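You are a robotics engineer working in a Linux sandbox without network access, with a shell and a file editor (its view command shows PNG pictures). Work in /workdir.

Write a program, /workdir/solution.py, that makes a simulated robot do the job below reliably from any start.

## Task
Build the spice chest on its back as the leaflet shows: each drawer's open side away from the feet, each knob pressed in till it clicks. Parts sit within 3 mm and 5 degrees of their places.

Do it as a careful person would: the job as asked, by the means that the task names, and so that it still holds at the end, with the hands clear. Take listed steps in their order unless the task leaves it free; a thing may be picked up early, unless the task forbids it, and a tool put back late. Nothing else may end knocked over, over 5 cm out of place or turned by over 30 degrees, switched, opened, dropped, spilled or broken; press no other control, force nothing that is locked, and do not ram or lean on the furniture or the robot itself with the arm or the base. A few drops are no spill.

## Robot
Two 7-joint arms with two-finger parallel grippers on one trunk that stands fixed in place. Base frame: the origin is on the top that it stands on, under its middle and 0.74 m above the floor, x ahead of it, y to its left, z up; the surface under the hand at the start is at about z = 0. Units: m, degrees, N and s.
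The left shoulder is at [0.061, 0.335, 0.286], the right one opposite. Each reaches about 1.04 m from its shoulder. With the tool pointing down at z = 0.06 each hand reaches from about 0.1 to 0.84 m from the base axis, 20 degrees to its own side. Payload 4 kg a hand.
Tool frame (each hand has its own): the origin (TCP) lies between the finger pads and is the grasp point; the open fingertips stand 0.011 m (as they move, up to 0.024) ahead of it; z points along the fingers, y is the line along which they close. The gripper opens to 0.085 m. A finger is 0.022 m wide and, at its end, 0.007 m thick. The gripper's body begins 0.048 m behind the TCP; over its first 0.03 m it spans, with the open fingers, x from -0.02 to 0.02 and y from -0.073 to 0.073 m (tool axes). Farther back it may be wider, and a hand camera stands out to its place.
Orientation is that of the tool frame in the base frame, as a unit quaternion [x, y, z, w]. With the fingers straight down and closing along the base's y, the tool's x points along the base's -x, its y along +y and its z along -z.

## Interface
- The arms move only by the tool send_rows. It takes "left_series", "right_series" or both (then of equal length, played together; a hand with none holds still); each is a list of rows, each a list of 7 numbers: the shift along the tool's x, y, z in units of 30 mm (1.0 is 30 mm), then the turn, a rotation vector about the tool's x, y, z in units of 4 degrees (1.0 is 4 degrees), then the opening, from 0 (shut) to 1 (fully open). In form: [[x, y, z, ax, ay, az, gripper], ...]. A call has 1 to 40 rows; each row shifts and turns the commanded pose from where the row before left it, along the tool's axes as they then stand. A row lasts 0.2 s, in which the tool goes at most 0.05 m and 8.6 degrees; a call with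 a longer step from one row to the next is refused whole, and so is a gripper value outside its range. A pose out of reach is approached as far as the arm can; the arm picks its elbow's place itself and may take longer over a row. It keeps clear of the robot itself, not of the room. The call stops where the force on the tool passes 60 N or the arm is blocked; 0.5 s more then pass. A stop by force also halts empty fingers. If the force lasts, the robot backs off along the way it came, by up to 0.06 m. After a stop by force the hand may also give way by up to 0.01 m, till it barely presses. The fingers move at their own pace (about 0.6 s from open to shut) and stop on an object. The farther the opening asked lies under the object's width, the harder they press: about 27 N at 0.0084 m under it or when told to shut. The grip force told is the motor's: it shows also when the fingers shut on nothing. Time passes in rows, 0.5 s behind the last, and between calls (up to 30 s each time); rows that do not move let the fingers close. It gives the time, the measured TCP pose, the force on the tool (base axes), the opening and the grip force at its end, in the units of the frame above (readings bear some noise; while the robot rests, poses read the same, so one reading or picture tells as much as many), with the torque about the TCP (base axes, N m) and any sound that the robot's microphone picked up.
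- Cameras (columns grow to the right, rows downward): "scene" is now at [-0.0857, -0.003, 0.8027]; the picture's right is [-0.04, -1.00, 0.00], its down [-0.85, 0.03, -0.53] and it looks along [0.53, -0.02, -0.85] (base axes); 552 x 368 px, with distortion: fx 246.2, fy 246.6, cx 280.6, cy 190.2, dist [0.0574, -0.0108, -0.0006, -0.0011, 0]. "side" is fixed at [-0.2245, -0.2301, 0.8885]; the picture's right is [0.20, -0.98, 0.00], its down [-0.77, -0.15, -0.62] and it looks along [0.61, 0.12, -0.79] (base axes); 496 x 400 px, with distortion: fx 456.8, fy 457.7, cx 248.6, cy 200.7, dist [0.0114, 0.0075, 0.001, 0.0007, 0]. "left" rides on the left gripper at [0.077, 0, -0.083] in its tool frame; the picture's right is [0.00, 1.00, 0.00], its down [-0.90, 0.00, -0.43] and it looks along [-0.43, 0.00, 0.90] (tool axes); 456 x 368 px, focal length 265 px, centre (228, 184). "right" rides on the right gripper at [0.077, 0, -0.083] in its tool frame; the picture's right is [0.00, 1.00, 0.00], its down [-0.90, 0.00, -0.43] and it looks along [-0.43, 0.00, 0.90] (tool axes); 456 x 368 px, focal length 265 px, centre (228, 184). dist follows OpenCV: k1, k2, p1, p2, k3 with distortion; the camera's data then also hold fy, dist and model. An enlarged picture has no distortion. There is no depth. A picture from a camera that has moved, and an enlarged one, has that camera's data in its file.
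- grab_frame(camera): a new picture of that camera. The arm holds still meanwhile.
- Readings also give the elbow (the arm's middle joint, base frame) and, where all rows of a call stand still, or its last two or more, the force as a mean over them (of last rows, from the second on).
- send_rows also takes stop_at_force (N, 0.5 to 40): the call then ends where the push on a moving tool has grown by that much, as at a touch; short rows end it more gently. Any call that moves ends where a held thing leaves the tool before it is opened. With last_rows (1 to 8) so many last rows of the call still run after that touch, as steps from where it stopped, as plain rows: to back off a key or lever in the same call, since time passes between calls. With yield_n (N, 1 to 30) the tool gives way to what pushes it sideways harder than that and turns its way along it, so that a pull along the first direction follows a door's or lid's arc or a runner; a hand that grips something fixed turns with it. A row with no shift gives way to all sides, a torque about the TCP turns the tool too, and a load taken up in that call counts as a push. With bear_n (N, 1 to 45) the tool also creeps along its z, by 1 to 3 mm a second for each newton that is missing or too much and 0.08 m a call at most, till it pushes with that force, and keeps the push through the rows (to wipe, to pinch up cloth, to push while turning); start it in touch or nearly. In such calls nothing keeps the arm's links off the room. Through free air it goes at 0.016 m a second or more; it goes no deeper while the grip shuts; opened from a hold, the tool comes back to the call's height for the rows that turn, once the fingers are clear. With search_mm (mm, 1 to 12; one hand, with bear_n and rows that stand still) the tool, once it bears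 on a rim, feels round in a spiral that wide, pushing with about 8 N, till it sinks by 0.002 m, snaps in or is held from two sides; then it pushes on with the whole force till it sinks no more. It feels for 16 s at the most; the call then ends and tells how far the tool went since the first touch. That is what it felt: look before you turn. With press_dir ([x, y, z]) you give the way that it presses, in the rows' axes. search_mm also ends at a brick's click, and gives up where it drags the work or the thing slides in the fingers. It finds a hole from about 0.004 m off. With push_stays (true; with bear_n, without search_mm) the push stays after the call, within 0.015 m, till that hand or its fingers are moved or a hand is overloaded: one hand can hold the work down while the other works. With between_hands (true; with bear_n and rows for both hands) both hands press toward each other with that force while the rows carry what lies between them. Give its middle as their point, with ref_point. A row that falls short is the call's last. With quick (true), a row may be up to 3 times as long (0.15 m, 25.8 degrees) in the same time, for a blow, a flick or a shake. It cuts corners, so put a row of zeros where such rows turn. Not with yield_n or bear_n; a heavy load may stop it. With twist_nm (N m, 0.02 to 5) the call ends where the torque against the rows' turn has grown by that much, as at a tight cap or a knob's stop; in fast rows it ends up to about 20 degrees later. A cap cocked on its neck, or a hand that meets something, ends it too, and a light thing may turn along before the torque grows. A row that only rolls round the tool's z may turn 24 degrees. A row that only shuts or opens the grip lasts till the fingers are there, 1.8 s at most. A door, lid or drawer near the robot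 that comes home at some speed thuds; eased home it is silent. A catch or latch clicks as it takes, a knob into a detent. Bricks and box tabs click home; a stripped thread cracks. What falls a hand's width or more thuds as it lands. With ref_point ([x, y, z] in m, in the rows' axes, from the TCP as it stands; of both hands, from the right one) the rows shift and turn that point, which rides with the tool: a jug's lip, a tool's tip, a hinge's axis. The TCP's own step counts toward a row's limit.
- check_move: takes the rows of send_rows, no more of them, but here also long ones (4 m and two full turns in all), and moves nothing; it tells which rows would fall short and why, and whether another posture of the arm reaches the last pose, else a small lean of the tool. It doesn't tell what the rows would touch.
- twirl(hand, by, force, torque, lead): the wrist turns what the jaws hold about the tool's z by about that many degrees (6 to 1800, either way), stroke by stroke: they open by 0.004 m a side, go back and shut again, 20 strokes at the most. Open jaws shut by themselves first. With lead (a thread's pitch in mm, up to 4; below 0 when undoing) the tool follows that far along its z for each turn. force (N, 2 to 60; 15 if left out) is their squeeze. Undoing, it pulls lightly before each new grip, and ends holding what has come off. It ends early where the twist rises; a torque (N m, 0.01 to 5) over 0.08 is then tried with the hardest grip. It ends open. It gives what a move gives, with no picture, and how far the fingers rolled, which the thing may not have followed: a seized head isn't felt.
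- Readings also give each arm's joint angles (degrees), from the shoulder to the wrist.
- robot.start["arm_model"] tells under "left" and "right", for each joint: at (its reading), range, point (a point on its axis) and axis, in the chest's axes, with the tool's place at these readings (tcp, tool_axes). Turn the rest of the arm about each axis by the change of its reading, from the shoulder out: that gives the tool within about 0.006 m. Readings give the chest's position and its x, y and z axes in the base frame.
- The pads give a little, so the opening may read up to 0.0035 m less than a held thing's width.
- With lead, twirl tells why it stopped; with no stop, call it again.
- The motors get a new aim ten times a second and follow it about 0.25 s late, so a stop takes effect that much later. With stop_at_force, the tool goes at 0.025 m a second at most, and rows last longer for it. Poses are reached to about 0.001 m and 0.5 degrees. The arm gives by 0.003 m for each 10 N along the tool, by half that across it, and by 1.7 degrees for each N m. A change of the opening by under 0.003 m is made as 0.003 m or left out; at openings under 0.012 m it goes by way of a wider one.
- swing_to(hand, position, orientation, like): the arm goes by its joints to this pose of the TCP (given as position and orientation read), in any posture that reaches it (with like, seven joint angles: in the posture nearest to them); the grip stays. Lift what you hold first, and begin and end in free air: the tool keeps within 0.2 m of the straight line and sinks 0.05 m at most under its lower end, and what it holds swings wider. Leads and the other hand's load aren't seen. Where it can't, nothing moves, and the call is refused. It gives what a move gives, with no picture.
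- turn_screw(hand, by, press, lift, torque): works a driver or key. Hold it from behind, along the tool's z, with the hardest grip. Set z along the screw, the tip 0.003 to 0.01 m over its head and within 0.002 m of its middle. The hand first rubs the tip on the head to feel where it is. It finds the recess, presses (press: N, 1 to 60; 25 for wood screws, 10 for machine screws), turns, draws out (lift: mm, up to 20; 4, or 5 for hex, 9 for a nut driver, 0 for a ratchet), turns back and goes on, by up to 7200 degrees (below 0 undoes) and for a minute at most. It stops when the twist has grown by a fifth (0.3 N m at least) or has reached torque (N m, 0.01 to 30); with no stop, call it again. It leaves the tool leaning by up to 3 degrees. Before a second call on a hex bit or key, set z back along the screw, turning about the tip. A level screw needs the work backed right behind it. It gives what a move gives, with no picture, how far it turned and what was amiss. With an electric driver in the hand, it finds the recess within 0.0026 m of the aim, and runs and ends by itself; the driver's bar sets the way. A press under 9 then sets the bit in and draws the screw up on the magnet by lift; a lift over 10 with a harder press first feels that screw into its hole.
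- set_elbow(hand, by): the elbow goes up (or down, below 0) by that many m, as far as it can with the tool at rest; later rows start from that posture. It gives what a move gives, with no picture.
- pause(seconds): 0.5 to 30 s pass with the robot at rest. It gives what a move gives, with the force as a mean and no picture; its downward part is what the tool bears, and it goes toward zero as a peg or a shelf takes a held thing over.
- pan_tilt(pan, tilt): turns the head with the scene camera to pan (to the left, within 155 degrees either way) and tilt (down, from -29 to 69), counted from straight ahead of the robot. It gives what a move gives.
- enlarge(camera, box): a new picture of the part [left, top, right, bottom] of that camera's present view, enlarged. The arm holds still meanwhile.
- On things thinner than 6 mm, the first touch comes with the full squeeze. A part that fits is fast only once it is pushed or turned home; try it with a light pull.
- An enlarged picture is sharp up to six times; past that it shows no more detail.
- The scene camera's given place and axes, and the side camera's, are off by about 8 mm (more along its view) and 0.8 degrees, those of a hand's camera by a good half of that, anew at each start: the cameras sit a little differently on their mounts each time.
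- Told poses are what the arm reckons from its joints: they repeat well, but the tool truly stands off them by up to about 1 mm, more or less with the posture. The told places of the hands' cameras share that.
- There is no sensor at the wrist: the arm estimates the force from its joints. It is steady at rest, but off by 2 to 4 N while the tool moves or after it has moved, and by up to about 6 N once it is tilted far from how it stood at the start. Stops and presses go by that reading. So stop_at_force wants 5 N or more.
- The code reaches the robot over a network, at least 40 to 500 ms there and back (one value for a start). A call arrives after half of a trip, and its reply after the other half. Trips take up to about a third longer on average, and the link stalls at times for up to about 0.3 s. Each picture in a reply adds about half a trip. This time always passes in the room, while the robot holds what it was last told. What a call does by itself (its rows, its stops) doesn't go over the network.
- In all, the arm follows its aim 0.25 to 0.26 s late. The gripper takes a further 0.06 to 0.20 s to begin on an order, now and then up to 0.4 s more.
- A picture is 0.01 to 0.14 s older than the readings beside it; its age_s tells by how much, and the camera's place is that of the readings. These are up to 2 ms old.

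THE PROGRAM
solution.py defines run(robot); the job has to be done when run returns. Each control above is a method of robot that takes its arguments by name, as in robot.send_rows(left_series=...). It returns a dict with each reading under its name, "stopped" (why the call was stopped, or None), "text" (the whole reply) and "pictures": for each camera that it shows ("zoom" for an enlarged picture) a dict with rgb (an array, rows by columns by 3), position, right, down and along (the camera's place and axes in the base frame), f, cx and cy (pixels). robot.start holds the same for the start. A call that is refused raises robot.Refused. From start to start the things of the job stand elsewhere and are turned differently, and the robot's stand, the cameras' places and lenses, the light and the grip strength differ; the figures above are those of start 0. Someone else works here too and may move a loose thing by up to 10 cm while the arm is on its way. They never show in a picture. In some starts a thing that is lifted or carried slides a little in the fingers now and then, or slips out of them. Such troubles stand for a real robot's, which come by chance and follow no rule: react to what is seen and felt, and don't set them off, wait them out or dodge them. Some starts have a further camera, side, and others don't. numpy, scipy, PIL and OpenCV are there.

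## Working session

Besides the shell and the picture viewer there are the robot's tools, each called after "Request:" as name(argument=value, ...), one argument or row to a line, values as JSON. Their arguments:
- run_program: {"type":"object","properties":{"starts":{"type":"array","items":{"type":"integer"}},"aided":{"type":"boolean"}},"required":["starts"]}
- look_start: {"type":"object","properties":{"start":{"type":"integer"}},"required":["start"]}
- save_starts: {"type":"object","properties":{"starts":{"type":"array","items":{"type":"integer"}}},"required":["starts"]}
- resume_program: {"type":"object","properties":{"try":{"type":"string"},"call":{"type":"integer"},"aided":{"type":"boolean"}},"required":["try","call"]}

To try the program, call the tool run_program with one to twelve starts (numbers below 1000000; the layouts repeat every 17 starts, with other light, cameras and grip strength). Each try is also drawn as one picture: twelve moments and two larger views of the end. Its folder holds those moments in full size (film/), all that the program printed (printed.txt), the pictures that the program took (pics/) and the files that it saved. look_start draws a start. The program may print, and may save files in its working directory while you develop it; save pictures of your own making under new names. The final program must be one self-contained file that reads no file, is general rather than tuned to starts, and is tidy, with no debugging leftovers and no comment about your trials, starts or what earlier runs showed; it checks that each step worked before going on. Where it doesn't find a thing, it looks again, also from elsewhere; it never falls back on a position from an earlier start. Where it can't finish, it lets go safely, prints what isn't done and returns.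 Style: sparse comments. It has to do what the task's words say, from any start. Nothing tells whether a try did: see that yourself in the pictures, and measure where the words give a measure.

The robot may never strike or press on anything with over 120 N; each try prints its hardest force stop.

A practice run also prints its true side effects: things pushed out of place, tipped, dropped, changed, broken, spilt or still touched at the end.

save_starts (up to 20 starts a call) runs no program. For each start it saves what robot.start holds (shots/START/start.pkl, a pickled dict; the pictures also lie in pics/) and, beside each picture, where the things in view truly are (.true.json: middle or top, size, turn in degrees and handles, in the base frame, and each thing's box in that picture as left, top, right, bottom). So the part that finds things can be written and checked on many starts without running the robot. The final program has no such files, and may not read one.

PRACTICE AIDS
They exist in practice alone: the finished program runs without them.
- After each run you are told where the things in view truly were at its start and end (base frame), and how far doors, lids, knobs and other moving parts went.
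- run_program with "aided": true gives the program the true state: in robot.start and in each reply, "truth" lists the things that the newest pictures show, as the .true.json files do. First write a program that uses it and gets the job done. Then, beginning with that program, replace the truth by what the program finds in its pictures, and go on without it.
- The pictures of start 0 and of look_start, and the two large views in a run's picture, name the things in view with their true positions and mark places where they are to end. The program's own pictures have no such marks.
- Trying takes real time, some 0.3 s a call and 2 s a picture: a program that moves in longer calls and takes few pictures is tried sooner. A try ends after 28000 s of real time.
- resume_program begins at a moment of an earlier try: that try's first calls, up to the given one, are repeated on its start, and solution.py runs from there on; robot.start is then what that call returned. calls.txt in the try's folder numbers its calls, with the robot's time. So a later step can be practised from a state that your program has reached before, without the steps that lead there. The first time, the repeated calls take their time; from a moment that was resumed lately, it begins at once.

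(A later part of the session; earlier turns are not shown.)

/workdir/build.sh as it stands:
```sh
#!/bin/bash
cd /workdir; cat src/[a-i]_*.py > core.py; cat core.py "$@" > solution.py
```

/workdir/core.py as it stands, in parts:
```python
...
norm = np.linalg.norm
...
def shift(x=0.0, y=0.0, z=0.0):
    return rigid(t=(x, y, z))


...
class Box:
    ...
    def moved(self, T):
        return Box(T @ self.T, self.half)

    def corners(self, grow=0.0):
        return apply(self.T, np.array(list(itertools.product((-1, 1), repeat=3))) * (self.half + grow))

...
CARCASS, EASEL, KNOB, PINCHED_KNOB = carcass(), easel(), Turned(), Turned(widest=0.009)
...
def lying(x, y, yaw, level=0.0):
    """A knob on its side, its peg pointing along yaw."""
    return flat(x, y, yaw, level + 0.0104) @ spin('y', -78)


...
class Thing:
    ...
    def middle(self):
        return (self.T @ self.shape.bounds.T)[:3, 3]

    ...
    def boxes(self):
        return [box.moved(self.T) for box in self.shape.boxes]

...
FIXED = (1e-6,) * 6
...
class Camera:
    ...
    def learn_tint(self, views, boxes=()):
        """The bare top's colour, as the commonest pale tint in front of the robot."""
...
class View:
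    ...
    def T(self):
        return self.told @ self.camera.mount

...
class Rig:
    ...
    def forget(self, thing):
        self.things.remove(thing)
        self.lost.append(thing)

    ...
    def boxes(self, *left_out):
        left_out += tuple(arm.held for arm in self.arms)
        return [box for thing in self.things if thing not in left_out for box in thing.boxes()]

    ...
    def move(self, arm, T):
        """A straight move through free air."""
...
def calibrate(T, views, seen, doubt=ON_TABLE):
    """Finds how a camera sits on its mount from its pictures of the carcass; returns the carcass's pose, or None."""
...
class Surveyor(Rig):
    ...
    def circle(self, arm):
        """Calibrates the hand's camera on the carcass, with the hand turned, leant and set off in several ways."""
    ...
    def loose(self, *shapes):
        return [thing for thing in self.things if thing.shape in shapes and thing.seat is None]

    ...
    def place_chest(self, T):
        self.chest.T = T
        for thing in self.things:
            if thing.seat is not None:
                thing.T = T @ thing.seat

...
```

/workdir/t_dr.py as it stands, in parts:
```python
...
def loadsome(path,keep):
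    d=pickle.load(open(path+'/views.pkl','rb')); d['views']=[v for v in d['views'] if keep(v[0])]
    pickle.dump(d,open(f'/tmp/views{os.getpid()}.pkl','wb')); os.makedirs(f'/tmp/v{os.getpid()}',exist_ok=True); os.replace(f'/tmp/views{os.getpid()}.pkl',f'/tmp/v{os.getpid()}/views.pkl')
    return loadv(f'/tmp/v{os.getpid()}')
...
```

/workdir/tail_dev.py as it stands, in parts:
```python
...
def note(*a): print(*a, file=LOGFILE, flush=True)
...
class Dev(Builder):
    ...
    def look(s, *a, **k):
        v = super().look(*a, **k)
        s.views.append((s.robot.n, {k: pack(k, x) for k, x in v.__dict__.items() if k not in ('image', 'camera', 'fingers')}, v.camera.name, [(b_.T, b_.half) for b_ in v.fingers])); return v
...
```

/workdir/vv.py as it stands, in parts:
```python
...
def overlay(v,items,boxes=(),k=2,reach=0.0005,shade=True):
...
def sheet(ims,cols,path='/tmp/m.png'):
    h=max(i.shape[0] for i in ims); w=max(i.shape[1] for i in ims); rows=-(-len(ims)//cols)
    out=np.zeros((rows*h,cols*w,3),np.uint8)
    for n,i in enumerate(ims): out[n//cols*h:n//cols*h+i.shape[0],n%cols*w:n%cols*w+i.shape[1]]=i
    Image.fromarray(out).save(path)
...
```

```bash
cd /workdir && grep -n "class Camera" -A42 src/d_vision.py; cat hook_trials.py | head -40; cat br.sh
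```

```text
11:class Camera:
12-    def __init__(self, name, picture):
13-        self.name, self.f = name, picture['f']
14-        self.centre, self.size = np.array([picture['cx'], picture['cy']]), np.array(picture['rgb'].shape[1::-1])
15-        self.told, self.mount = None, np.eye(4)
16-        self.doubt = np.repeat((0.008, 0.014) if name == 'scene' else (0.005, 0.008), 3)
17-        self.tint = np.zeros(2)
18-
19-    def learn_tint(self, views, boxes=()):
20-        """The bare top's colour, as the commonest pale tint in front of the robot."""
21-        grid = np.stack(np.meshgrid(np.arange(0.05, 0.48, 0.006), np.arange(-0.3, 0.4, 0.006), 0), -1).reshape(-1, 3)
22-        tints = np.vstack([view.sample(np.dstack(view.chroma()[:2]), view.project(grid)[None])[0][view.sees(grid, boxes)]
23-                           for view in views])
24-        self.tint = np.zeros(2)
25-        for radius in (0.3, 0.1, 0.06, 0.04, 0.04):
26-            self.tint = np.median(tints[norm(tints - self.tint, axis=1) < radius], axis=0)
27-
28-    def frame(self, points, zoom):
29-        """The part of the picture to enlarge so as to show the points."""
30-        if points is None:
31-            return [0, 0, *self.size.tolist()]
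32-        X = apply(inv(self.told @ self.mount), points)
33-        pixels = np.clip(X[:, :2] / np.maximum(X[:, 2:], 0.01) * self.f + self.centre, 0, self.size)
34-        size = self.size * np.clip(((np.ptp(pixels, axis=0) + 12) / self.size).max(), 1 / zoom, 1)
35-        corner = np.clip((pixels.min(0) + pixels.max(0) - size) / 2, 0, self.size - size)
36-        return np.r_[corner, corner + size].round().astype(int).tolist()
37-
38-
39-class View:
40-    """A picture with its camera's pose, and for each pixel the depth at which the robot stands in the way."""
41-
42-    def __init__(self, picture, camera, spheres, opening=None):
43-        self.camera, self.rgb = camera, picture['rgb']
44-        axes = np.array([picture['right'], picture['down'], picture['along']], float).T
45-        self.told = rigid(Rotation.from_matrix(axes).as_matrix(), picture['position'])
46-        camera.told = self.told
47-        self.f, self.centre = picture['f'], np.array([picture['cx'], picture['cy']]) - 0.5
48-        self.size = np.array(self.rgb.shape[1::-1])
49-        self.image = cv2.GaussianBlur(self.rgb.astype(np.float32), (0, 0), 0.7)
50-        self.tool = self.told @ inv(CAMERA)
51-        self.fingers = [] if opening is None else [box.moved(self.tool) for box in finger_boxes(opening)]
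52-        rays, centres = unit(self.rays(4)), apply(inv(self.T), spheres[:, :3])
53-        along = rays @ centres.T
def experiment(b):
    def true_of(th,cam,near):
        tr=[t for t in b.truth(cam) if th.shape.name in t['name']]
        return min(tr,key=lambda t:norm(np.array(t['centre'])-near)) if tr else None
    for n in range(16):
        pool=b.loose(DEEP_DRAWER,SHALLOW_DRAWER) if n%2==0 else b.loose(KNOB)
        pool=pool or b.loose(KNOB)
        th=min(pool,key=lambda t:norm(t.middle[:2]-(0.4,-0.15)))
        picks=b.picks(th)
        if not picks: b.things.remove(th); continue
        _,arm,g,q=picks[0]; t0=None
        try:
            if not b.pick(arm,th,g,q): continue
            t0=b.robot.last['clock']; T0=arm.T; out=[]
            for k in range(4):
                exp=(arm.T@arm.hold@th.shape.bounds.T)[:3,3]; t=true_of(th,arm.name,exp)
                out.append(t and ((np.array(t['centre'])-exp)*1000).round(0).tolist()+[t['tilt']])
                if k<3: b.move(arm,shift(-0.08*(k%2==0)*(k<2),0,0.03*(k<2))@T0)
            note('TRIAL',n,th.shape.name,out,round(b.robot.last['clock']-t0))
            b.feel(arm,th.T@inv(arm.hold),6); b.let_go(arm,th.T); b.move(arm,raised(arm.T,.06))
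        except Slipped:
            note('TRIAL',n,th.shape.name,'SLIP',t0 and round(b.robot.last['clock']-t0,1),arm.T[:3,3].round(3),b.robot.last[arm.name+'_finger_force'])
            arm.held=None; b.open(arm,.05); b.move(arm,raised(arm.T,.08)); t=true_of(th,'scene',th.middle); note('   now',t and (t['centre'],t['yaw'],t['tilt']))
            b.things.remove(th); b.notice(b.overlook(th.middle,.33))
experiment(b); raise SystemError
#!/bin/bash
# br.sh folder: only the notable lines
python3 - "$@" <<'P'
import sys,re
for f in sys.argv[1:]:
    L=open(f'/workdir/runs/{f}/log.txt').read().split('\n'); print('==',f); pecks=0; out=[]
    for l in L:
        m=re.match(r'\[(\d+) (\d+)s\] (\w+) ?(.*)',l)
        if not m:
            if l.strip() and not l.startswith(('  call','calib')) and not re.match(r' *[~^]',l): print(l[:170])
            elif re.search('thud|pop|blocked|60 N|REFUSED|fell short',l): print(l[:120])
            continue
        n,t,w,r=m.groups(); nums=[float(x) for x in re.findall(r'-?\d+\.?\d*(?:e-?\d+)?',r)]
        show=w=='block' and nums[0]<.75 and int(n)>58 or w in('TROUBLE','review','seek','route','swept') or w=='plan' and ('stopover' in r or 'meeting' in r or ' 1.0 ' not in r+' ' )
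        show|= w=='hold' and (nums[1]<.62 or max(map(abs,nums[2:5]))>3.5) or w=='chest' and nums[0]<.7 or w=='home' and (nums[0]<.65 or max(map(abs,nums[1:4]))>1.7) or w=='sight' and (nums[0]<.6 or nums[1]>.1 or max(map(abs,nums[2:4]))>4) or w=='hole' and nums[0]<.8 or w=='retrace' and ('False' in r or nums[0]<.5) or w=='thumb' and 'snap' not in r
        if w=='step': step=r; pecks=0
        if w=='near': last=r
        if w=='down': pecks+=1
        if w=='step' or w=='done': pass
        if w=='down' and 'step' in dir():
            z=nums[0]
            if '[' not in r.split(' [')[0] and len(nums)==4 and z>(-4.2 if int(step)>8 else -5.4): show=True
        if show: print(f'{n}/{step if "step" in dir() else ""}',w,r[:150])
    print('last',[l for l in L if l.startswith('[')][-1][:80])
P
```

```bash
cd /workdir && echo "041_start68 12" > dev_resume && cat > dev_hook.py <<'E'
arm = b.arms[0]
for name in ('left', 'right', 'scene'):
    b.cameras[name] = Camera(name, robot.grab_frame(camera=name)['pictures'][name])
b.move(arm, arm.T @ shift(z=-0.1))
note([(t.shape.name, (t.T[:3, 3] * 1000).round()) for t in b.things if t.shape is KNOB])
whole = b.look('scene'); whole.camera.learn_tint([whole], b.boxes())
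k = min(b.loose(KNOB), key=lambda k: norm(k.middle[:2] - (0.22, 0.16)))
k.T = lying(0.15, 0.33, 0); b.forget(k)
for a in b.arms[::-1]: b.circle(a)
b.place_chest(b.chest.T)
calibrate(b.chest.T, [b.look('scene', CARCASS.bounds.moved(b.chest.T).corners(0.02))], b.chest.T, FIXED)
E
./build.sh tail_dev.py
```

```text
(no output)
```

Request:
resume_program(
  try="043_start500004",
  call=783,
)

```text
start 500004: the program ran to its end; ended at 3209 s after 598 calls; force stops 12, the hardest at 99 N; side effects: sc knob block was pushed out of place; spice chest leaflet is still touched; picture: runs/047_start500004/film.png
truly, at the start (base frame, m): spice chest carcass middle [0.444, 0.035, 0.047], turned 84.0 degrees; single groove shelf middle [0.176, 0.049, 0.046], turned 5.0 degrees; double groove shelf middle [0.172, 0.091, 0.046], turned 5.0 degrees; wide divider middle [0.135, 0.003, 0.046], turned 5.0 degrees; narrow divider middle [0.225, 0.012, 0.046], turned 5.0 degrees; long drawer box middle [0.807, 0.195, 0.04], turned -110.0 degrees; deep drawer box middle [0.681, -0.026, 0.04], turned 61.0 degrees; deep drawer box middle [0.819, -0.051, 0.04], turned 167.0 degrees; shallow drawer box middle [0.641, 0.07, 0.04], turned -178.0 degrees; shallow drawer box middle [0.655, -0.161, 0.04], turned -10.0 degrees; turned walnut knob middle [0.327, -0.124, 0.008], turned -148.0 degrees; turned walnut knob middle [0.136, -0.179, 0.008], turned -98.0 degrees; turned walnut knob middle [0.404, -0.197, 0.008], turned -27.0 degrees; turned walnut knob middle [0.286, -0.066, 0.008], turned -134.0 degrees; turned walnut knob middle [0.222, 0.157, 0.008], turned -122.0 degrees; turned walnut knob middle [0.096, -0.159, 0.008], turned -6.0 degrees
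truly, at the end (base frame, m): spice chest carcass middle [0.482, -0.054, 0.047], turned 116.0 degrees; single groove shelf middle [0.494, -0.048, 0.046], turned 116.0 degrees; double groove shelf middle [0.447, -0.071, 0.046], turned 116.0 degrees; wide divider middle [0.47, -0.06, 0.046], turned 26.0 degrees; narrow divider middle [0.427, -0.081, 0.046], turned 27.0 degrees; long drawer box middle [0.52, -0.035, 0.046], turned 116.0 degrees; deep drawer box middle [0.489, -0.098, 0.046], turned 116.0 degrees; deep drawer box middle [0.451, -0.021, 0.046], turned 116.0 degrees; shallow drawer box middle [0.446, -0.12, 0.046], turned 116.0 degrees; shallow drawer box middle [0.408, -0.042, 0.046], turned 116.0 degrees; turned walnut knob middle [0.539, -0.074, 0.093], turned -64.0 degrees; turned walnut knob middle [0.451, -0.021, 0.093], turned 132.0 degrees; turned walnut knob middle [0.489, -0.098, 0.093], turned 27.0 degrees; turned walnut knob middle [0.501, 0.004, 0.093], turned 27.0 degrees; turned walnut knob middle [0.148, 0.373, 0.008], turned -134.0 degrees; turned walnut knob middle [0.446, -0.12, 0.093], turned -48.0 degrees
: stopped in row 2 (left hand): the force on the tool passed its limit at 60 N (the readings are from after the stop); the commanded pose is now the measured one
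Setback: the left arm was stopped: stopped in row 2 (left hand): the force on the tool passed its limit at 76 N (the readings are from after the stop); the commanded pose is now the measured one
Setback: the left arm was stopped: stopped in row 3 (left hand): the force on the tool passed its limit at 68 N (the readings are from after the stop); the commanded pose is now the measured one
Setback: the left arm was stopped: stopped in row 4 (left hand): the arm was blocked; the commanded pose is now the measured one
Setback: the right arm was stopped: stopped in row 3 (right hand): the force on the tool passed its limit at 64 N (the readings are from after the stop); the commanded pose is now the measured one
Setback: the right arm was stopped: stopped in row 12 (right hand): the force on the tool passed its limit at 63 N (the readings are from after the stop); the commanded pose is now the measured one
Setback: the right arm was stopped: stopped in row 14 (right hand): the force on the tool passed its limit at 96 N (the readings are from after the stop); the commanded pose is now the measured one
Setback: the right arm was stopped: stopped in row 14 (right hand): the force on the tool passed its limit at 85 N (the readings are from after the stop); the commanded pose is now the measured one
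Setback: the left arm was stopped: stopped in row 10 (left hand): the force on the tool passed its limit at 60 N (the readings are from after the stop); the commanded pose is now the measured one
Setback: the left arm was stopped: stopped in row 4 (left hand): the force on the tool passed its limit at 60 N (the readings are from after the stop); the commanded pose is now the measured one
Setback: the left arm was stopped: stopped in row 4 (left hand): the force on the tool passed its limit at 60 N (the readings are from after the stop); the commanded pose is now the measured one
Setback: the right arm was stopped: stopped in row 3 (right hand): the force on the tool passed its limit at 63 N (the readings are from after the stop); the commanded pose is now the measured one
 its place: the right arm was stopped: stopped in row 3 (right hand): the force on the tool passed its limit at 63 N (the readings are from after the stop); the commanded pose is now the measured one

clock 3208.7 calls 1138 pictures 108 MB 297
```

```bash
cd /workdir && cut -c1-170 runs/047_start500004/log.txt | grep -v -E "near|down|hole|mouth|chest" | head -90
```

```text
[('knob', array([482., -12., 102.])), ('knob', array([427.,  -6., 102.])), ('knob', array([  90., -164.,   11.])), ('knob', array([ 131., -171.,   11.])), ('knob', array(
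[605 1837s] step 12
[626 1896s] review [0.16 0.33 0.01] knob
[626 1896s] block 0.0 None
[626 1896s] seek knob ([144.0, 335.0, 16.0], -155, 151) 0.76
[626 1896s] plan knob left 4.0 1.0 stopover 
[634 1925s] sight 0.9946 0.0 [-0.92 -1.24 -0.08  0.   -0.5   0.07]
[637 1930s] grip 0.0192 0.02 [ 0.09 -0.5   0.66  0.09 -0.19  0.04]
[646 1952s] plan knob right 0.4 1.0  
[659 1994s] sight 1.0 0.0 [-0.23  0.47 -1.12  1.35  0.47  0.37]
[662 1999s] grip 0.0192 0.02 [-0.06  0.39  0.67  0.09 -0.14 -0.07]
[668 2009s] hold 1 0.994 [ 0.76  0.61  0.09 -0.22 -1.28  0.  ] 0.994
[672 2012s] hold 1 1.0 [-0.22 -0.15  0.18 -0.    0.09 -0.  ] 1.0
  call 680 send_rows heard: snap
[680 2028s] thumb [ 0.72  0.91 -0.8 ] [-2.1 -1.  17.4] snap
[682 2031s] step 13
[682 2031s] plan knob right 4.6667 1.0 stopover 
[687 2045s] sight 1.0 0.0 [-1.04 -0.29  2.14 -0.29 -0.51  0.14]
[690 2050s] grip 0.0192 0.02 [-0.01  0.26 -0.05 -0.02  0.13 -0.08]
  call 696 send_rows stopped in row 14 (right hand): the force on the tool changed by as much as was asked; the commanded pose now lies on the row's line, as far along as
[698 2067s] plan knob left 0.4 1.0  
[710 2104s] sight 0.9952 0.0 [ 0.47 -0.12 -3.17 -0.15  0.89  0.03]
[713 2109s] grip 0.0192 0.02 [ 0.12  0.22  0.96 -0.41  0.05  0.1 ]
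[719 2120s] hold 1 1.0 [ 0.89 -0.11  0.52  1.75 -1.44  0.  ] 1.0
[723 2122s] hold 1 0.9882 [-0.14 -0.28  0.1   0.2  -0.08 -0.  ] 0.9882
  call 733 send_rows heard: snap stopped in row 20 (left hand): the force on the tool changed by as much as was asked; the commanded pose now lies on the row's line, as f
[733 2140s] thumb [ 0.6  -0.82  0.77] [-1.1 -2.2  0.4] snap
[734 2142s] step 14
[734 2142s] shove left 1.0 [143.53 334.94  16.14] [  7.76 -28.98   0.  ]
[741 2169s] beside [ 0.28 -0.66 -0.24]
[761 2208s] review [0.15 0.31 0.02] knob
[761 2208s] block 0.0 None
[761 2208s] seek knob ([152.0, 315.0, 16.0], -43, 147) 0.9349
[761 2208s] shove left 1.0 [152.49 315.48  16.15] [12.5  21.65  0.  ]
[765 2228s] beside [-0.05  0.7  -0.22]
[780 2256s] review [0.16 0.34 0.02] knob
[780 2256s] block 0.0 None
[780 2256s] seek knob ([276.0, 267.0, 96.0], -156, 28) 0.4417
[780 2256s] seek knob ([157.0, 333.0, 2.0], 10, 21) 0.7366
[780 2256s] plan knob left 13.0261 0.5 stopover 
[786 2276s] sight 0.5885 0.1471 [ 0.01  0.46 -0.36  0.13  0.01 -0.  ]
[786 2276s] TROUBLE a knob is not where it was
[790 2287s] swept left [0.01 3.11] [-36. -11.   3. 127.  -8.  80. 163.] [-37.  -9.   0. 127.  -7.  78. 160.] 
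[791 2288s] swept left [0.01 2.9 ] [-35. -10.  -0. 123.  -6.  85. 155.] [-37. -12.   0. 122.  -7.  86. 159.] 
[794 2292s] swept left [0.01 2.51] [-35. -11.   4. 126.  -8.  80. 162.] [-37.  -9.   0. 127.  -7.  78. 160.] 
[795 2294s] swept left [0.01 2.61] [-28.  -4. -17. 114.  -2.  91.  89.] [ 20.   0.   0. 107.   4.  95.  10.] 
[809 2318s] review [0.16 0.33 0.  ] knob
[809 2318s] block 0.0 None
[809 2318s] seek knob ([326.0, 295.0, 105.0], 37, 146) 0.3924
[809 2318s] seek knob ([159.0, 334.0, 3.0], 167, 29) 0.6112
[809 2318s] seek knob ([288.0, 265.0, 98.0], 141, 69) 0.4611
[809 2318s] seek knob ([288.0, 265.0, 98.0], 117, 105) 0.4793
[809 2318s] seek knob ([304.0, 286.0, 113.0], -96, 123) 0.4552
[809 2318s] seek knob ([284.0, 278.0, 83.0], -37, 120) 0.3504
[809 2318s] seek knob ([306.0, 271.0, 84.0], -175, 128) 0.463
[809 2318s] seek knob ([306.0, 288.0, 72.0], -78, 115) 0.3893
[827 2358s] review [0.36 0.23 0.02] knob
[827 2358s] retrace rack 0.5981 True
[827 2358s] retrace carcass 0.8415 True
[827 2358s] block 0.0 None
[827 2358s] seek knob ([329.0, 229.0, 33.0], -157, 34) 0.4245
[827 2358s] seek knob ([358.0, 229.0, 30.0], -58, 120) 0.4701
[827 2358s] seek knob ([380.0, 275.0, 107.0], 43, 127) 0.4723
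[827 2358s] seek knob ([346.0, 226.0, 28.0], -137, 54) 0.4862
[827 2358s] seek knob ([293.0, 265.0, 109.0], -63, 99) 0.3981
[827 2358s] seek knob ([482.0, 283.0, 109.0], -177, 123) 0.4869
[827 2358s] seek knob ([391.0, 275.0, 100.0], -145, 121) 0.5117
[827 2358s] seek knob ([493.0, 94.0, 113.0], 162, 134) 0.5328
[827 2358s] plan knob left 5.8333 1.0 stopover 
[834 2389s] sight 0.0 1.0 [-0.18  1.34  0.42 -3.91 -0.33 -0.65]
[834 2389s] TROUBLE a knob is not where it was
[851 2411s] review [0.94 0.36 0.01] knob
[851 2411s] block 0.0 None
[864 2436s] plan knob left 2.1333 0.15  
[870 2457s] sight 0.444 0.0 [-0.41  0.79  1.54 -7.82 -0.15 -1.67]
[870 2457s] TROUBLE a knob is not where it was
[887 2490s] review [0.53 0.24 0.01] knob
[887 2490s] retrace carcass 0.795 True
[887 2490s] block 0.0 None
[887 2490s] seek knob ([371.0, 142.0, 20.0], -6, 31) 0.5175
[887 2490s] seek knob ([353.0, 227.0, 30.0], -78, 59) 0.427
[887 2490s] seek knob ([372.0, 235.0, 50.0], 10, 38) 0.4644
[887 2490s] seek knob ([483.0, 281.0, 105.0], 93, 98) 0.4622
[887 2490s] seek knob ([581.0, 292.0, 108.0], -84, 108) 0.5187
[887 2490s] seek knob ([481.0, 282.0, 106.0], 98, 81) 0.5475
[887 2490s] seek knob ([381.0, 281.0, 97.0], 37, 97) 0.4563
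[887 2490s] seek knob ([384.0, 273.0, 104.0], 93, 84) 0.5494
[887 2490s] plan knob left 2.1333 0.15  
[892 2516s] sight 0.431 0.0 [-0.8   1.24  3.36  6.94 -0.26  1.51]
[892 2516s] TROUBLE a knob is not where it was
```

```bash
cd /workdir && cut -c1-190 runs/047_start500004/log.txt | grep -v -E "near|down|hole|mouth|chest|block 0.0" | sed -n '91,150p' | grep -v "seek knob.* 0\.[345]"
```

```text
[908 2546s] shove left 1.0 [515.07 241.09   8.88] [115.91 -31.06   0.  ]
  call 912 send_rows stopped in row 5 (left hand): the force on the tool changed by as much as was asked; the commanded pose now lies on the row's line, as far along as the tool got
[912 2575s] beside [ 5.08 -9.07 26.07]
[932 2612s] review [0.52 0.24 0.01] knob
[932 2612s] retrace carcass 0.7507 True
[932 2612s] shove left 0.4 [529.74 244.79   8.17] [120.74 -32.35   0.  ]
  call 936 send_rows stopped in row 7 (left hand): the force on the tool changed by as much as was asked; the commanded pose now lies on the row's line, as far along as the tool got
[936 2644s] beside [ 4.13 -7.08 18.67]
[956 2681s] review [0.53 0.24 0.01] knob
[956 2681s] retrace carcass 0.7608 True
[956 2681s] seek knob ([351.0, 230.0, 49.0], 111, 38) 0.2894
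[956 2681s] plan knob left 5.3333 1.0 stopover 
[960 2701s] sight 0.3452 0.0 [-0.8  -2.34  4.58 -0.71  0.34 -0.78]
[960 2701s] TROUBLE a knob is not where it was
[975 2728s] review [0.3  0.23 0.01] knob
[975 2728s] retrace rack 0.7145 True
[975 2728s] retrace carcass 0.8092 True
[975 2728s] plan knob left 7.0261 0.15 stopover 
[981 2758s] sight 0.7419 0.0 [   0.07    1.77   -0.75 -131.69   -1.35  -25.39]
[981 2758s] TROUBLE a knob is not where it was
[985 2770s] swept left [0.01 1.5 ] [-34. -10.   3. 126.  -7.  79. 160.] [-37.  -8.   0. 127.  -7.  78. 160.] 
[986 2771s] swept left [0.01 1.55] [-34. -10.   2. 122.  -6.  85. 157.] [-37. -11.   0. 121.  -7.  86. 159.] 
[1003 2795s] review [0.16 0.34 0.01] knob
[1003 2795s] seek knob ([157.0, 333.0, 4.0], -9, 23) 0.7236
[1003 2795s] shove left 1.0 [157.3  332.68   3.83] [ 12.5  -21.65   0.  ]
[1009 2820s] beside [ 0.58 -0.04  0.48]
[1029 2856s] review [0.17 0.31 0.  ] knob
```

View /workdir/runs/047_start500004/film.png

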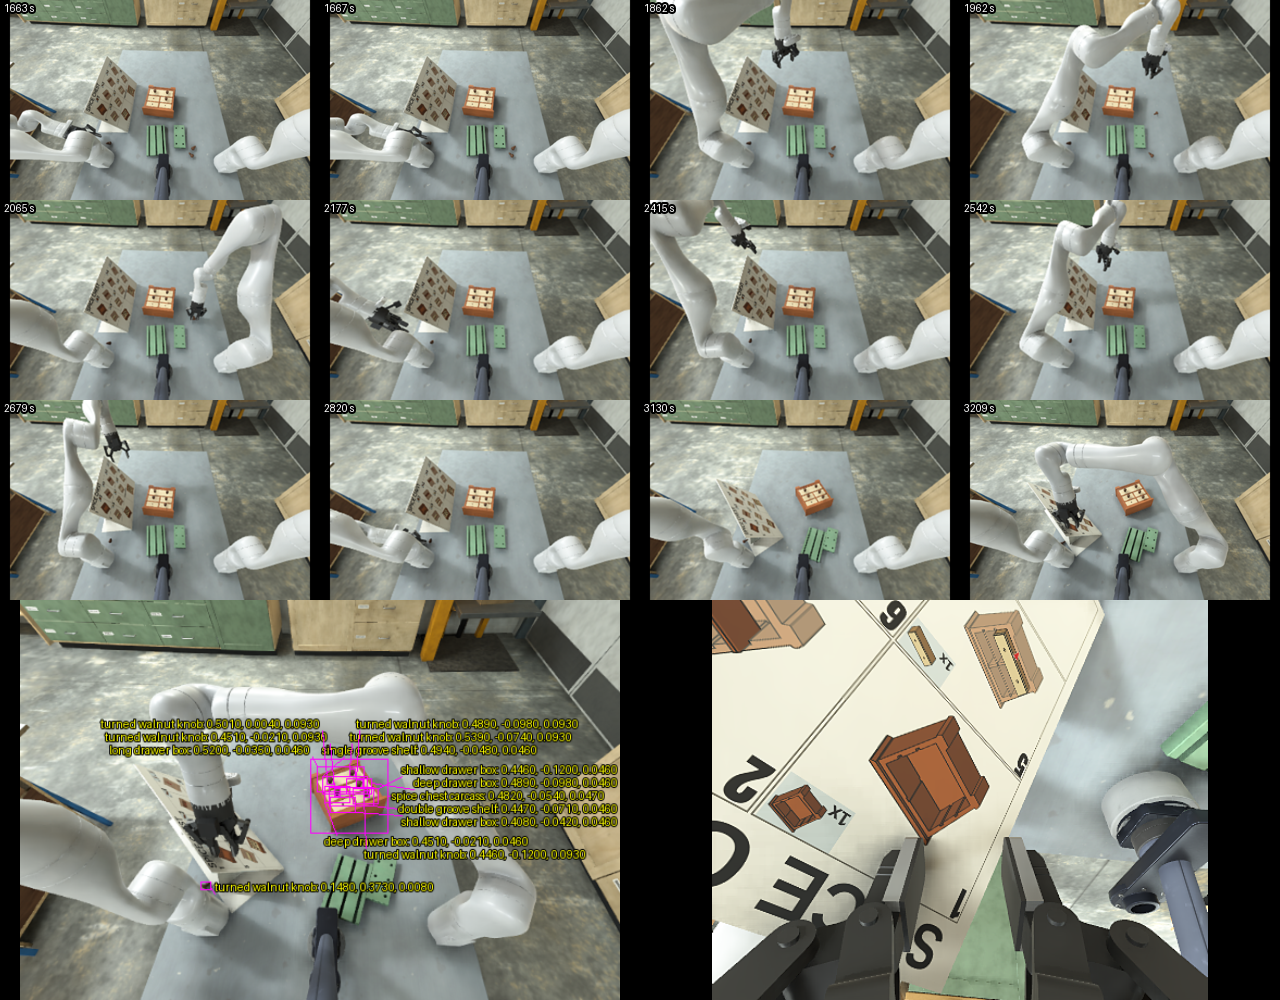

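```bash
cd /workdir && cat src/f_search.py; cat t_k.py
```

```text
# ---------------------------------------------------------------- searching for a part that may lie in any way

FREE = (0.004, 0.004, 0.004, 0.08, 0.08, 0.08)
BEARINGS = 16
CHANCE = np.random.default_rng(0)


class Clues:
    """What a view shows beside the known things: patches of a part's colour, and edges by their bearing."""

    def __init__(self, view, colour, things):
        self.view, ends = view, apply(view.T, view.rays(2))
        depth, faces, twin = (np.full(ends.shape[:2], value) for value in (9.0, 0.0, 0.0))
        solids = [(box, thing.shape.colour) for thing in things for box in thing.boxes()]
        for n, (box, own) in enumerate(solids):
            share, face = box.cross(view.T[:3, 3], ends)
            nearer = share < depth
            depth[nearer], faces[nearer] = share[nearer], 3 * n + 1 + face[nearer]
            twin[nearer] = own != 'green'
        depth, faces, twin = map(view.spread, (depth, faces, twin))
        grown = lambda image, n: cv2.dilate(image, np.ones((n, n)))
        clear = cv2.erode(view.mask(), np.ones((5, 5))) > 0
        self.depth = grown(depth, 3) * clear
        own = view.colour('cream') if colour == 'pale' else view.colour(colour) | view.colour('red')
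        foreign = view.colour('red' if colour == 'pale' else 'cream') & ~own | view.empty()
        self.stray = own & ~foreign & (grown(twin, 7) == 0) & clear
        self.patches = self.stray - 1.5 * foreign
        self.distances = self.edge_distances(clear & (grown(faces, 5) == -grown(-faces, 5)))

    def edge_distances(self, where):
        """For each bearing and pixel, the distance to the next sharp, straight edge that runs that way."""
        angles = np.arange(BEARINGS) * np.pi / BEARINGS
        normals = np.c_[-np.sin(angles), np.cos(angles)]
        offsets = np.dstack(np.meshgrid(np.arange(-8, 9), np.arange(-8, 9)))
        kernels = [(offsets @ n) * np.exp(-(offsets ** 2).sum(2) / 32 - (offsets @ n) ** 2) for n in normals]
        steps = [norm(cv2.filter2D(self.view.image, -1, kernel / kernel[kernel > 0].sum()), axis=2) for kernel in kernels]
        strongest, distances = np.max(steps, axis=0), []
        for step, normal in zip(steps, normals):
            aside = {n: cv2.warpAffine(step, np.c_[np.eye(2), n * normal], step.shape[::-1]) for n in (-3, -1, 1, 3)}
            edges = where & (step >= np.maximum(aside[1], aside[-1])) & (step > 0.8 * strongest)
            edges &= step - np.minimum(aside[3], aside[-3]) > max(4.0, 4 * np.median(step))
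            distances.append(cv2.distanceTransform((~edges).astype(np.uint8), cv2.DIST_L2, 3))
        return np.array(distances)

    def look_up(self, poses, X):
        """For points of the posed part: pixels, their rows and columns, depths, and whether they are in sight."""
        X = apply_each(poses, X)
        depth = np.maximum(X[..., 2], 0.02)
        pixels = X[..., :2] / depth[..., None] * self.view.f + self.view.centre
        u, v = np.moveaxis(np.clip(pixels + 0.5, 0, self.view.size - 1).astype(int), -1, 0)
        inside = (u > 0) & (v > 0) & (u < self.view.size[0] - 1) & (v < self.view.size[1] - 1)
        return pixels, v, u, depth, inside & (self.depth[v, u] > depth - 0.004)

    def score(self, hull, poses, blur):
        poses = inv(self.view.T) @ poses
        eyes = -np.einsum('nji,nj->ni', poses[:, :3, :3], poses[:, :3, 3])
        turned = lambda points, normals: eyes @ normals.T - (points * normals).sum(1)
        _, v, u, depth, seen = self.look_up(poses, hull.points)
        areas = np.maximum(turned(hull.points, hull.normals), 0) * hull.areas * self.view.f ** 2 / depth ** 3
        score = 0.04 * (areas * seen * self.patches[v, u]).sum(1)
        pixels, v, u, _, seen = self.look_up(poses, hull.middles)
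        along = self.look_up(poses, hull.middles + hull.spans)[0] - pixels
        bearing = np.round(np.arctan2(along[..., 1], along[..., 0]) / np.pi * BEARINGS).astype(int) % BEARINGS
        seen &= np.maximum(*[turned(hull.middles, normals) for normals in hull.flanks]) > 0
        near = 1 / (1 + (self.distances[bearing, v, u] / blur) ** 2)
        return score + (norm(along, axis=2) * seen * (near - 0.3)).sum(1)


class Hull:
    """Points spread over the faces of a shape's boxes and along their edges."""

    def __init__(self, shape):
        faces, edges, axes = [], [], np.eye(3)
        for box, (i, j, k) in itertools.product(shape.boxes, ((0, 1, 2), (1, 2, 0), (2, 0, 1))):
            counts = np.clip(np.ceil(box.half / (0.005 if shape is KNOB else 0.011)), 1, 6).astype(int)
            steps = [((np.arange(n) + 0.5) * 2 / n - 1) * half for n, half in zip(counts, box.half)]
            cell, out = 2 * box.half / counts, axes * box.half
            for side, a, b in itertools.product((-1, 1), steps[j], steps[k]):
                faces.append((box.T[:3, 3] + side * out[i] + a * axes[j] + b * axes[k], side * axes[i], cell[j] * cell[k]))
            for s, t, a in itertools.product((-1, 1), (-1, 1), steps[i]):
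                middle = box.T[:3, 3] + a * axes[i] + s * out[j] + t * out[k]
                edges.append((middle, cell[i] * axes[i], s * axes[j], t * axes[k]))
        self.points, self.normals, self.areas = map(np.array, zip(*faces))
        self.middles, self.spans, *self.flanks = np.reshape(edges, (-1, 4, 3)).swapaxes(0, 1)


def overlap(shape, poses, boxes):
    """How deep the posed part reaches into the top or the boxes; below 0 if it floats."""
    X = apply_each(poses, shape.skin(0.03))
    depth = -X[..., 2].min(1)
    for box in boxes:
        near = box.distance(poses[:, :3, 3]) < norm(shape.half) * 2
        depth[near] = np.maximum(depth[near], -box.distance(X[near]).min(1, initial=1))
    return depth


def search(shape, views, things, centre, guesses=()):
    """Breeds poses of the part that fit the views ever better; returns the best few."""
    hull, clues, middle = Hull(shape), [Clues(view, shape.colour, things) for view in views], shape.bounds.T
    boxes = [box for thing in things if thing.shape is not RACK for box in thing.boxes()]
    boxes = [box for box in boxes if box.distance(centre) < 0.25]

    def merit(poses, blur):
        total = sum(each.score(hull, poses, blur) for each in clues)
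        depth = overlap(shape, poses, boxes)
        return total - len(views) * (4e4 * np.maximum(depth - 0.004, 0) + 4e3 * np.maximum(-depth - 0.025, 0))

    spots = centre * (1, 1, 0) + CHANCE.uniform((-0.17, -0.17, 0), (0.17, 0.17, 0.14), (60000, 3))
    votes = sum(each.patches[v, u] * seen for each in clues
                for _, v, u, _, seen in [each.look_up(inv(each.view.T)[None], spots)])[0]
    odds = np.exp(1.5 * votes - norm(spots[:, :2] - centre[:2], axis=1) / 0.1)
    spots = spots[CHANCE.choice(len(spots), 8000, p=odds / odds.sum())]
    angles = CHANCE.uniform(-180, 180, (len(spots), 3))
    for axis, share in ((1, 0.4), (2, 0.8)):
        level = CHANCE.random(len(spots)) < share
        angles[level, axis] = 90 * np.round(angles[level, axis] / 90)
    poses = rigids(Rotation.from_euler('ZXY', angles, degrees=True), spots) @ inv(middle)
    poses = np.array(list(guesses) + list(poses[np.argsort(-merit(poses, 6))[:64]]))
    for count, blur in [(len(poses), 6)] * 6 + [(32, 4)] * 8 + [(16, 2.5)] * 10 + [(6, 1.5)] * 10:
        n = count * 40
        twists = CHANCE.normal(size=(n, 6)) * (CHANCE.random((n, 6)) < 0.35)
        twists *= blur * 0.001 * np.exp(CHANCE.uniform(-1.5, 1.8, (n, 1)))
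        pivots = middle[:3, 3] + CHANCE.integers(-1, 2, (n, 3)) * shape.half
        turns = Rotation.from_rotvec(twists[:, 3:] / shape.half.max() * 1.5)
        changes = rigids(turns, pivots - turns.apply(pivots) + twists[:, :3]).reshape(count, -1, 4, 4)
        changes[:, 0] = np.eye(4)
        brood = poses[:count, None] @ changes
        scores = merit(brood.reshape(-1, 4, 4), blur).reshape(count, -1)
        poses = brood[np.arange(count), scores.argmax(1)][np.argsort(-scores.max(1))]
    return poses


def walnut(view, pixels):
    """From 0 to 1, how much darker than its surroundings a brown patch of up to so many pixels across is."""
    dark = cv2.morphologyEx(np.log(view.image[..., :2].sum(2) + 8), cv2.MORPH_BLACKHAT, np.ones((pixels, pixels)))
    return np.clip(dark / 0.35, 0, 1) * view.colour('brown')


def search_knobs(views, boxes, centre):
    """Yields a few poses for each knob, whatever it rests on: its head is found first, and then its peg."""
    scales = [view.f / norm(view.T[:3, 3] - centre) for view in views]
    patches = [walnut(view, int(0.04 * scale)) for view, scale in zip(views, scales)]
    heads = [cv2.erode(patch, np.ones((int(0.009 * scale),) * 2)) for patch, scale in zip(patches, scales)]
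    show = lambda images, X: np.array([view.sample(image, view.project(X)) for view, image in zip(views, images)])

    def votes(images, X):
        seen = np.array([view.sees(X, boxes) for view in views])
        return (show(images, X[None])[:, 0] * seen).sum(0) / (seen.sum(0) + 1)

    steps, levels = np.arange(-0.18, 0.18, 0.003), np.arange(0.008, 0.11, 0.003)
    spots = np.stack(np.meshgrid(centre[0] + steps, centre[1] + steps, levels), -1).reshape(len(steps), -1, 3)
    spots = spots.reshape(-1, 3)[np.argsort(-show(heads, spots).sum(0), axis=None)[:30000]]
    scores = votes(heads, spots) * (np.min([box.distance(spots) for box in boxes], axis=0) > 0.005)
    turns = Rotation.random(400, CHANCE)
    for _ in range(8):
        if scores.max() > 0.35:
            near = norm(spots - spots[scores.argmax()], axis=1) < 0.019
            head = spots[near & (scores > 0.8 * scores.max())].mean(0)
            stems = sum(votes(patches, head + turns.apply((0, 0, -depth))) for depth in (0.014, 0.018, 0.022))
            yield rigids(turns[np.argsort(-stems)[:3]], [head] * 3)
            scores[near] = 0


def emptiness(shape, T, views, boxes):
    """The share of the posed part's faces at which the views show no wood, and how many views see it."""
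    hull, empty = Hull(shape), []
    X = apply(T, hull.points - 0.003 * hull.normals)
    for view in views:
        empty += list(view.sample(view.empty().astype(np.float32), view.project(X)[None])[0][view.sees(X, boxes)])
    return np.mean(empty or 0), len(empty) / len(X)


def polish(shape, starts, views, boxes):
    """The best of the free fits from these poses, with its share."""
    doubt = FREE[:5] + (0.001,) if shape is KNOB else FREE
    return max((fit(shape, T, views, boxes, 0.003, doubt, slack=0.001) for T in starts),
               key=lambda each: each[1] - emptiness(shape, each[0], views, boxes)[0])


def holed(shape, T, views, boxes):
    """Above 0 where the views show a drawer's holes at this pose, below 0 where they show a plain face."""
    angle, votes = np.linspace(0, 2 * np.pi, 12, endpoint=False), 0
    for view, x in itertools.product(views, shape.holes):
        ring, disc = (apply(T, np.c_[x + r * np.cos(angle), r * np.sin(angle), np.full(12, DEPTH)]) for r in (0.011, 0.002))
        if unit(view.T[:3, 3] - disc[0]) @ T[:3, 2] > 0.25 and view.sees(ring, boxes).all():
            around, inside = (view.sample(view.chroma()[2], view.project(X)[None]) for X in (ring, disc))
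            votes += 2 if np.percentile(around, 20) - np.percentile(inside, 20) > 0.18 else -1
    return votes


def likenesses(shape, T):
    """The poses in which the part's outline is the same."""
    turns = range(0, 360, 180 if shape.half[0] > 0.05 or shape in BOARDS else 90)
    return [T @ about_middle(spin('y', turn) @ spin('z', flip)) for turn in turns for flip in (0, 180)]


def upward(shape, T, views, boxes):
    """Of the poses that look alike, the one with a drawer's front in its place, and else the most upright one."""
    return max(likenesses(shape, T), key=lambda each: holed(shape, each, views, boxes) + 0.4 * each[2, 2])


def roam(shape, T, views, boxes):
    """Finds an upright thing that was pushed aside."""
    steps = np.arange(-0.11, 0.111, 0.01)
    found = [settle(shape, T, views, boxes, 0.012)]
    for yaw in (0, 8, -8, 16, -16, 24, -24, 32, -32):
        if found[-1][1] < 0.7:
            poses = np.array([shift(x, y) for x in steps for y in steps]) @ T @ spin('z', yaw)
            found.append(settle(shape, sharpest(shape, poses, views, boxes, 0.007), views, boxes, 0.012))
    return max(found, key=lambda each: each[1])
from t_dr import *
f=sys.argv[1]; tags=list(map(int,sys.argv[2:]))
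d,cams,V=loadsome(f,lambda n:n in tags)
sheet([v.rgb for v in V],3)
print([(v.tag,v.camera.name) for v in V])
```

```bash
cd /workdir && awk '/^\[1029 /{p=1} p' runs/047_start500004/log.txt | cut -c1-200 | grep -v -E "near|down|hole|mouth|chest|block 0.0" | grep -v "seek knob.* 0\.[2345]" | head -40; cat t_dr.py | head -20
```

```text
[1029 2856s] review [0.17 0.31 0.  ] knob
[1029 2856s] shove left 1.0 [155.47 322.01   8.54] [ 7.76 28.98  0.  ]
  call 1030 send_rows stops so far: 1 stopped in row 10 (left hand): the arm was blocked
[1030 2879s] swept left [ 0.08 20.24] [ 41.  21. -27. 123.  13.  89. -62.] [ 82.  39.  -1. 120.  13.  82. -68.] stops so far: 1 stopped in row 10 (left hand): the arm was blocked
[1030 2879s] TROUBLE the left arm was stopped: stopped in row 10 (left hand): the arm was blocked; the commanded pose is now the measured one
[1031 2880s] shove left 1.0 [155.47 322.01   8.54] [ -0. -40.   0.]
[1036 2907s] beside [0.13 0.03 0.4 ]
[1049 2935s] swept left [0.01 2.98] [ 26.   6. -23. 117.   6.  78.   5.] [ 49.   7.   0. 118.   4.  78.   9.] stops so far: 1
  call 1050 send_rows stops so far: 1 stopped in row 3 (left hand): the held thing left the tool
[1051 2937s] swept left [0.01 1.67] [ 27.   7. -24. 117.   7.  78.   5.] [ 49.   7.   0. 118.   4.  78.   9.] stops so far: 1
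[1058 2946s] review [0.16 0.28 0.01] knob
[1058 2946s] seek knob ([326.0, 171.0, 90.0], 8, 20) 0.1807
[1058 2946s] plan knob left 6.9284 1.0 stopover 
  call 1059 send_rows stops so far: 2, the hardest at 99 N stopped in row 13 (left hand): the force on the tool passed its limit at 99 N (the readings are from after the stop)
[1059 2955s] swept left [ 0.03 14.94] [ 56.   5.  14. 132.  -1.  62.   4.] [ 40.  19.   0. 127.  -3.  64.  -3.] stops so far: 2, the hardest at 99 N stopped in row 13 (left hand): the force on the too
[1059 2955s] TROUBLE the left arm was stopped: stopped in row 13 (left hand): the force on the tool passed its limit at 99 N (the readings are from after the stop); the commanded pose is now the measu
[1060 2956s] plan knob left 6.9284 1.0 stopover 
  call 1064 send_rows stops so far: 3, the hardest at 99 N stopped in row 2 (left hand): the force on the tool passed its limit at 60 N (the readings are from after the stop)
[1064 2969s] swept left [0.07 2.35] [  71.   20.   40.  130.  -12.   63. -166.] [  66.   34.   35.  133.  -21.   52. -157.] stops so far: 3, the hardest at 99 N stopped in row 2 (left hand): the force
[1064 2969s] TROUBLE the left arm was stopped: stopped in row 2 (left hand): the force on the tool passed its limit at 60 N (the readings are from after the stop); the commanded pose is now the measur
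[1065 2971s] plan knob left 6.9284 1.0 stopover 
[1068 2983s] swept left [0.01 8.2 ] [ 54.  12.  20. 131.  -6.  61.   2.] [ 40.  19.   0. 127.  -3.  64.  -3.] stops so far: 3, the hardest at 99 N
  call 1070 send_rows stops so far: 4, the hardest at 99 N stopped in row 2 (left hand): the force on the tool passed its limit at 76 N (the readings are from after the stop)
[1070 2985s] swept left [ 0.01 10.08] [ 56.  10.  20. 132.  -6.  59.   0.] [ 40.  19.   0. 127.  -3.  64.  -3.] stops so far: 4, the hardest at 99 N stopped in row 2 (left hand): the force on the tool
[1070 2985s] TROUBLE the left arm was stopped: stopped in row 2 (left hand): the force on the tool passed its limit at 76 N (the readings are from after the stop); the commanded pose is now the measur
[1071 2987s] swept left [0.01 2.87] [ 56.   3.  18. 120.  -3.  81.  -4.] [ 58.  -1.  20. 122.  -2.  79.  -6.] stops so far: 4, the hardest at 99 N
[1071 2987s] plan knob left 7.9284 1.0 stopover 
  call 1073 send_rows stops so far: 5, the hardest at 99 N stopped in row 3 (left hand): the force on the tool passed its limit at 68 N (the readings are from after the stop)
[1073 2994s] swept left [ 0.07 86.11] [ 65.  24.  35. 116. -11.  83. -84.] [  63.   54.   38.  107.  -17.   91. -155.] stops so far: 5, the hardest at 99 N stopped in row 3 (left hand): the force on t
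[1073 2994s] TROUBLE the left arm was stopped: stopped in row 3 (left hand): the force on the tool passed its limit at 68 N (the readings are from after the stop); the commanded pose is now the measur
[1074 2996s] plan knob left 6.9284 1.0 stopover 
  call 1077 send_rows the left wrist leant on something, up to 37 N stops so far: 6, the hardest at 99 N stopped in row 4 (left hand): the arm was blocked
[1077 3005s] swept left [0.02 0.78] [  76.   36.   51.  132.  -25.   59. -149.] [  66.   34.   35.  133.  -21.   52. -157.] the left wrist leant on something, up to 37 N stops so far: 6, the hardest a
[1077 3005s] TROUBLE the left arm was stopped: stopped in row 4 (left hand): the arm was blocked; the commanded pose is now the measured one
[1078 3007s] plan knob right 4.6667 1.0 stopover 
[1086 3042s] swept right [0.04 4.43] [ 54.  51. -32.  61.   6.  75. -76.] [ 70.  49.   0.  61. -19.  79. -61.] the left upper arm leant on something, up to 9 N stops so far: 6, the hardest at 99 N
  call 1088 send_rows the left upper arm leant on something, up to 6 N stops so far: 7, the hardest at 99 N stopped in row 3 (right hand): the force on the tool passed its limit at 64 N (the readings 
[1088 3045s] swept right [0.04 5.  ] [ 54.  49. -33.  62.   4.  76. -73.] [ 70.  49.   0.  61. -19.  79. -61.] the left upper arm leant on something, up to 6 N stops so far: 7, the hardest at 99 N sto
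[1088 3045s] TROUBLE the right arm was stopped: stopped in row 3 (right hand): the force on the tool passed its limit at 64 N (the readings are from after the stop); the commanded pose is now the meas
[1089 3046s] plan knob right 4.6667 1.0 stopover 
from vv import *
import re,core
def loadsome(path,keep):
    d=pickle.load(open(path+'/views.pkl','rb')); d['views']=[v for v in d['views'] if keep(v[0])]
    pickle.dump(d,open(f'/tmp/views{os.getpid()}.pkl','wb')); os.makedirs(f'/tmp/v{os.getpid()}',exist_ok=True); os.replace(f'/tmp/views{os.getpid()}.pkl',f'/tmp/v{os.getpid()}/views.pkl')
    return loadv(f'/tmp/v{os.getpid()}')
if __name__=='__main__':
  for f in sys.argv[1:]:
    if not os.path.exists(f+'/states.pkl') or not os.path.exists(f+'/views.pkl'): continue
    S={k:pickle.loads(v) for k,v in pickle.load(open(f+'/states.pkl','rb')).items()}
    if 0 not in S: continue
    L=open(f+'/log.txt').read()
    homes=[int(m) for m in re.findall(r'\[(\d+) \d+s\] home',L)]
    d,cams,V=loadsome(f,lambda n:n<80 or n in homes)
    truth=[t for t in truth_of(int(f.split('start')[1])) if 'drawer' in t['name']]
    things=[Thing(SH[n],t['T']) for n,t in S[0]['things'][:2]]; B=[b for t in things for b in t.boxes()]
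    D=find_drawers(V[2:19],B,Plan(cell=.002)); out=[]
    for th in D:
        t=min(truth,key=lambda t:norm(th.middle[:2]-t['centre'][:2])); e=norm(th.middle[:2]-t['centre'][:2])*1000
        out.append(f"{e:.0f}"+('' if t['name'][:4]==th.shape.name[:4] else 'KIND'))
```

```bash
cd /workdir && cat > t_tmp.py <<'E'
from t_dr import *
f='runs/047_start500004'
d,cams,V=loadsome(f,lambda n: n in range(600,630) or n in range(765,790) or n in range(880,895) or n in range(1010,1030))
print([(v.tag,v.camera.name) for v in V])
E_=d['things'][0][1]
pick=[V[i] for i in (0,2,5,8,10,12,13,14,16,19,20,22) if i<len(V)]
ims=[overlay(v,[(EASEL,E_)],k=1,reach=0.003) for v in pick]
for im,v in zip(ims,pick): cv2.putText(im,str(v.tag),(5,20),0,.7,(255,255,0),2)
sheet(ims,4)
E
python3 t_tmp.py
```

```text
[(601, 'left'), (604, 'left'), (605, 'scene'), (611, 'left'), (616, 'left'), (619, 'left'), (622, 'left'), (626, 'left'), (771, 'left'), (774, 'left'), (776, 'left'), (778, 'left'), (780, 'left'), (786, 'left'), (882, 'left'), (884, 'left'), (887, 'left'), (892, 'left'), (1016, 'left'), (1021, 'left'), (1024, 'left'), (1026, 'left'), (1029, 'left')]
```

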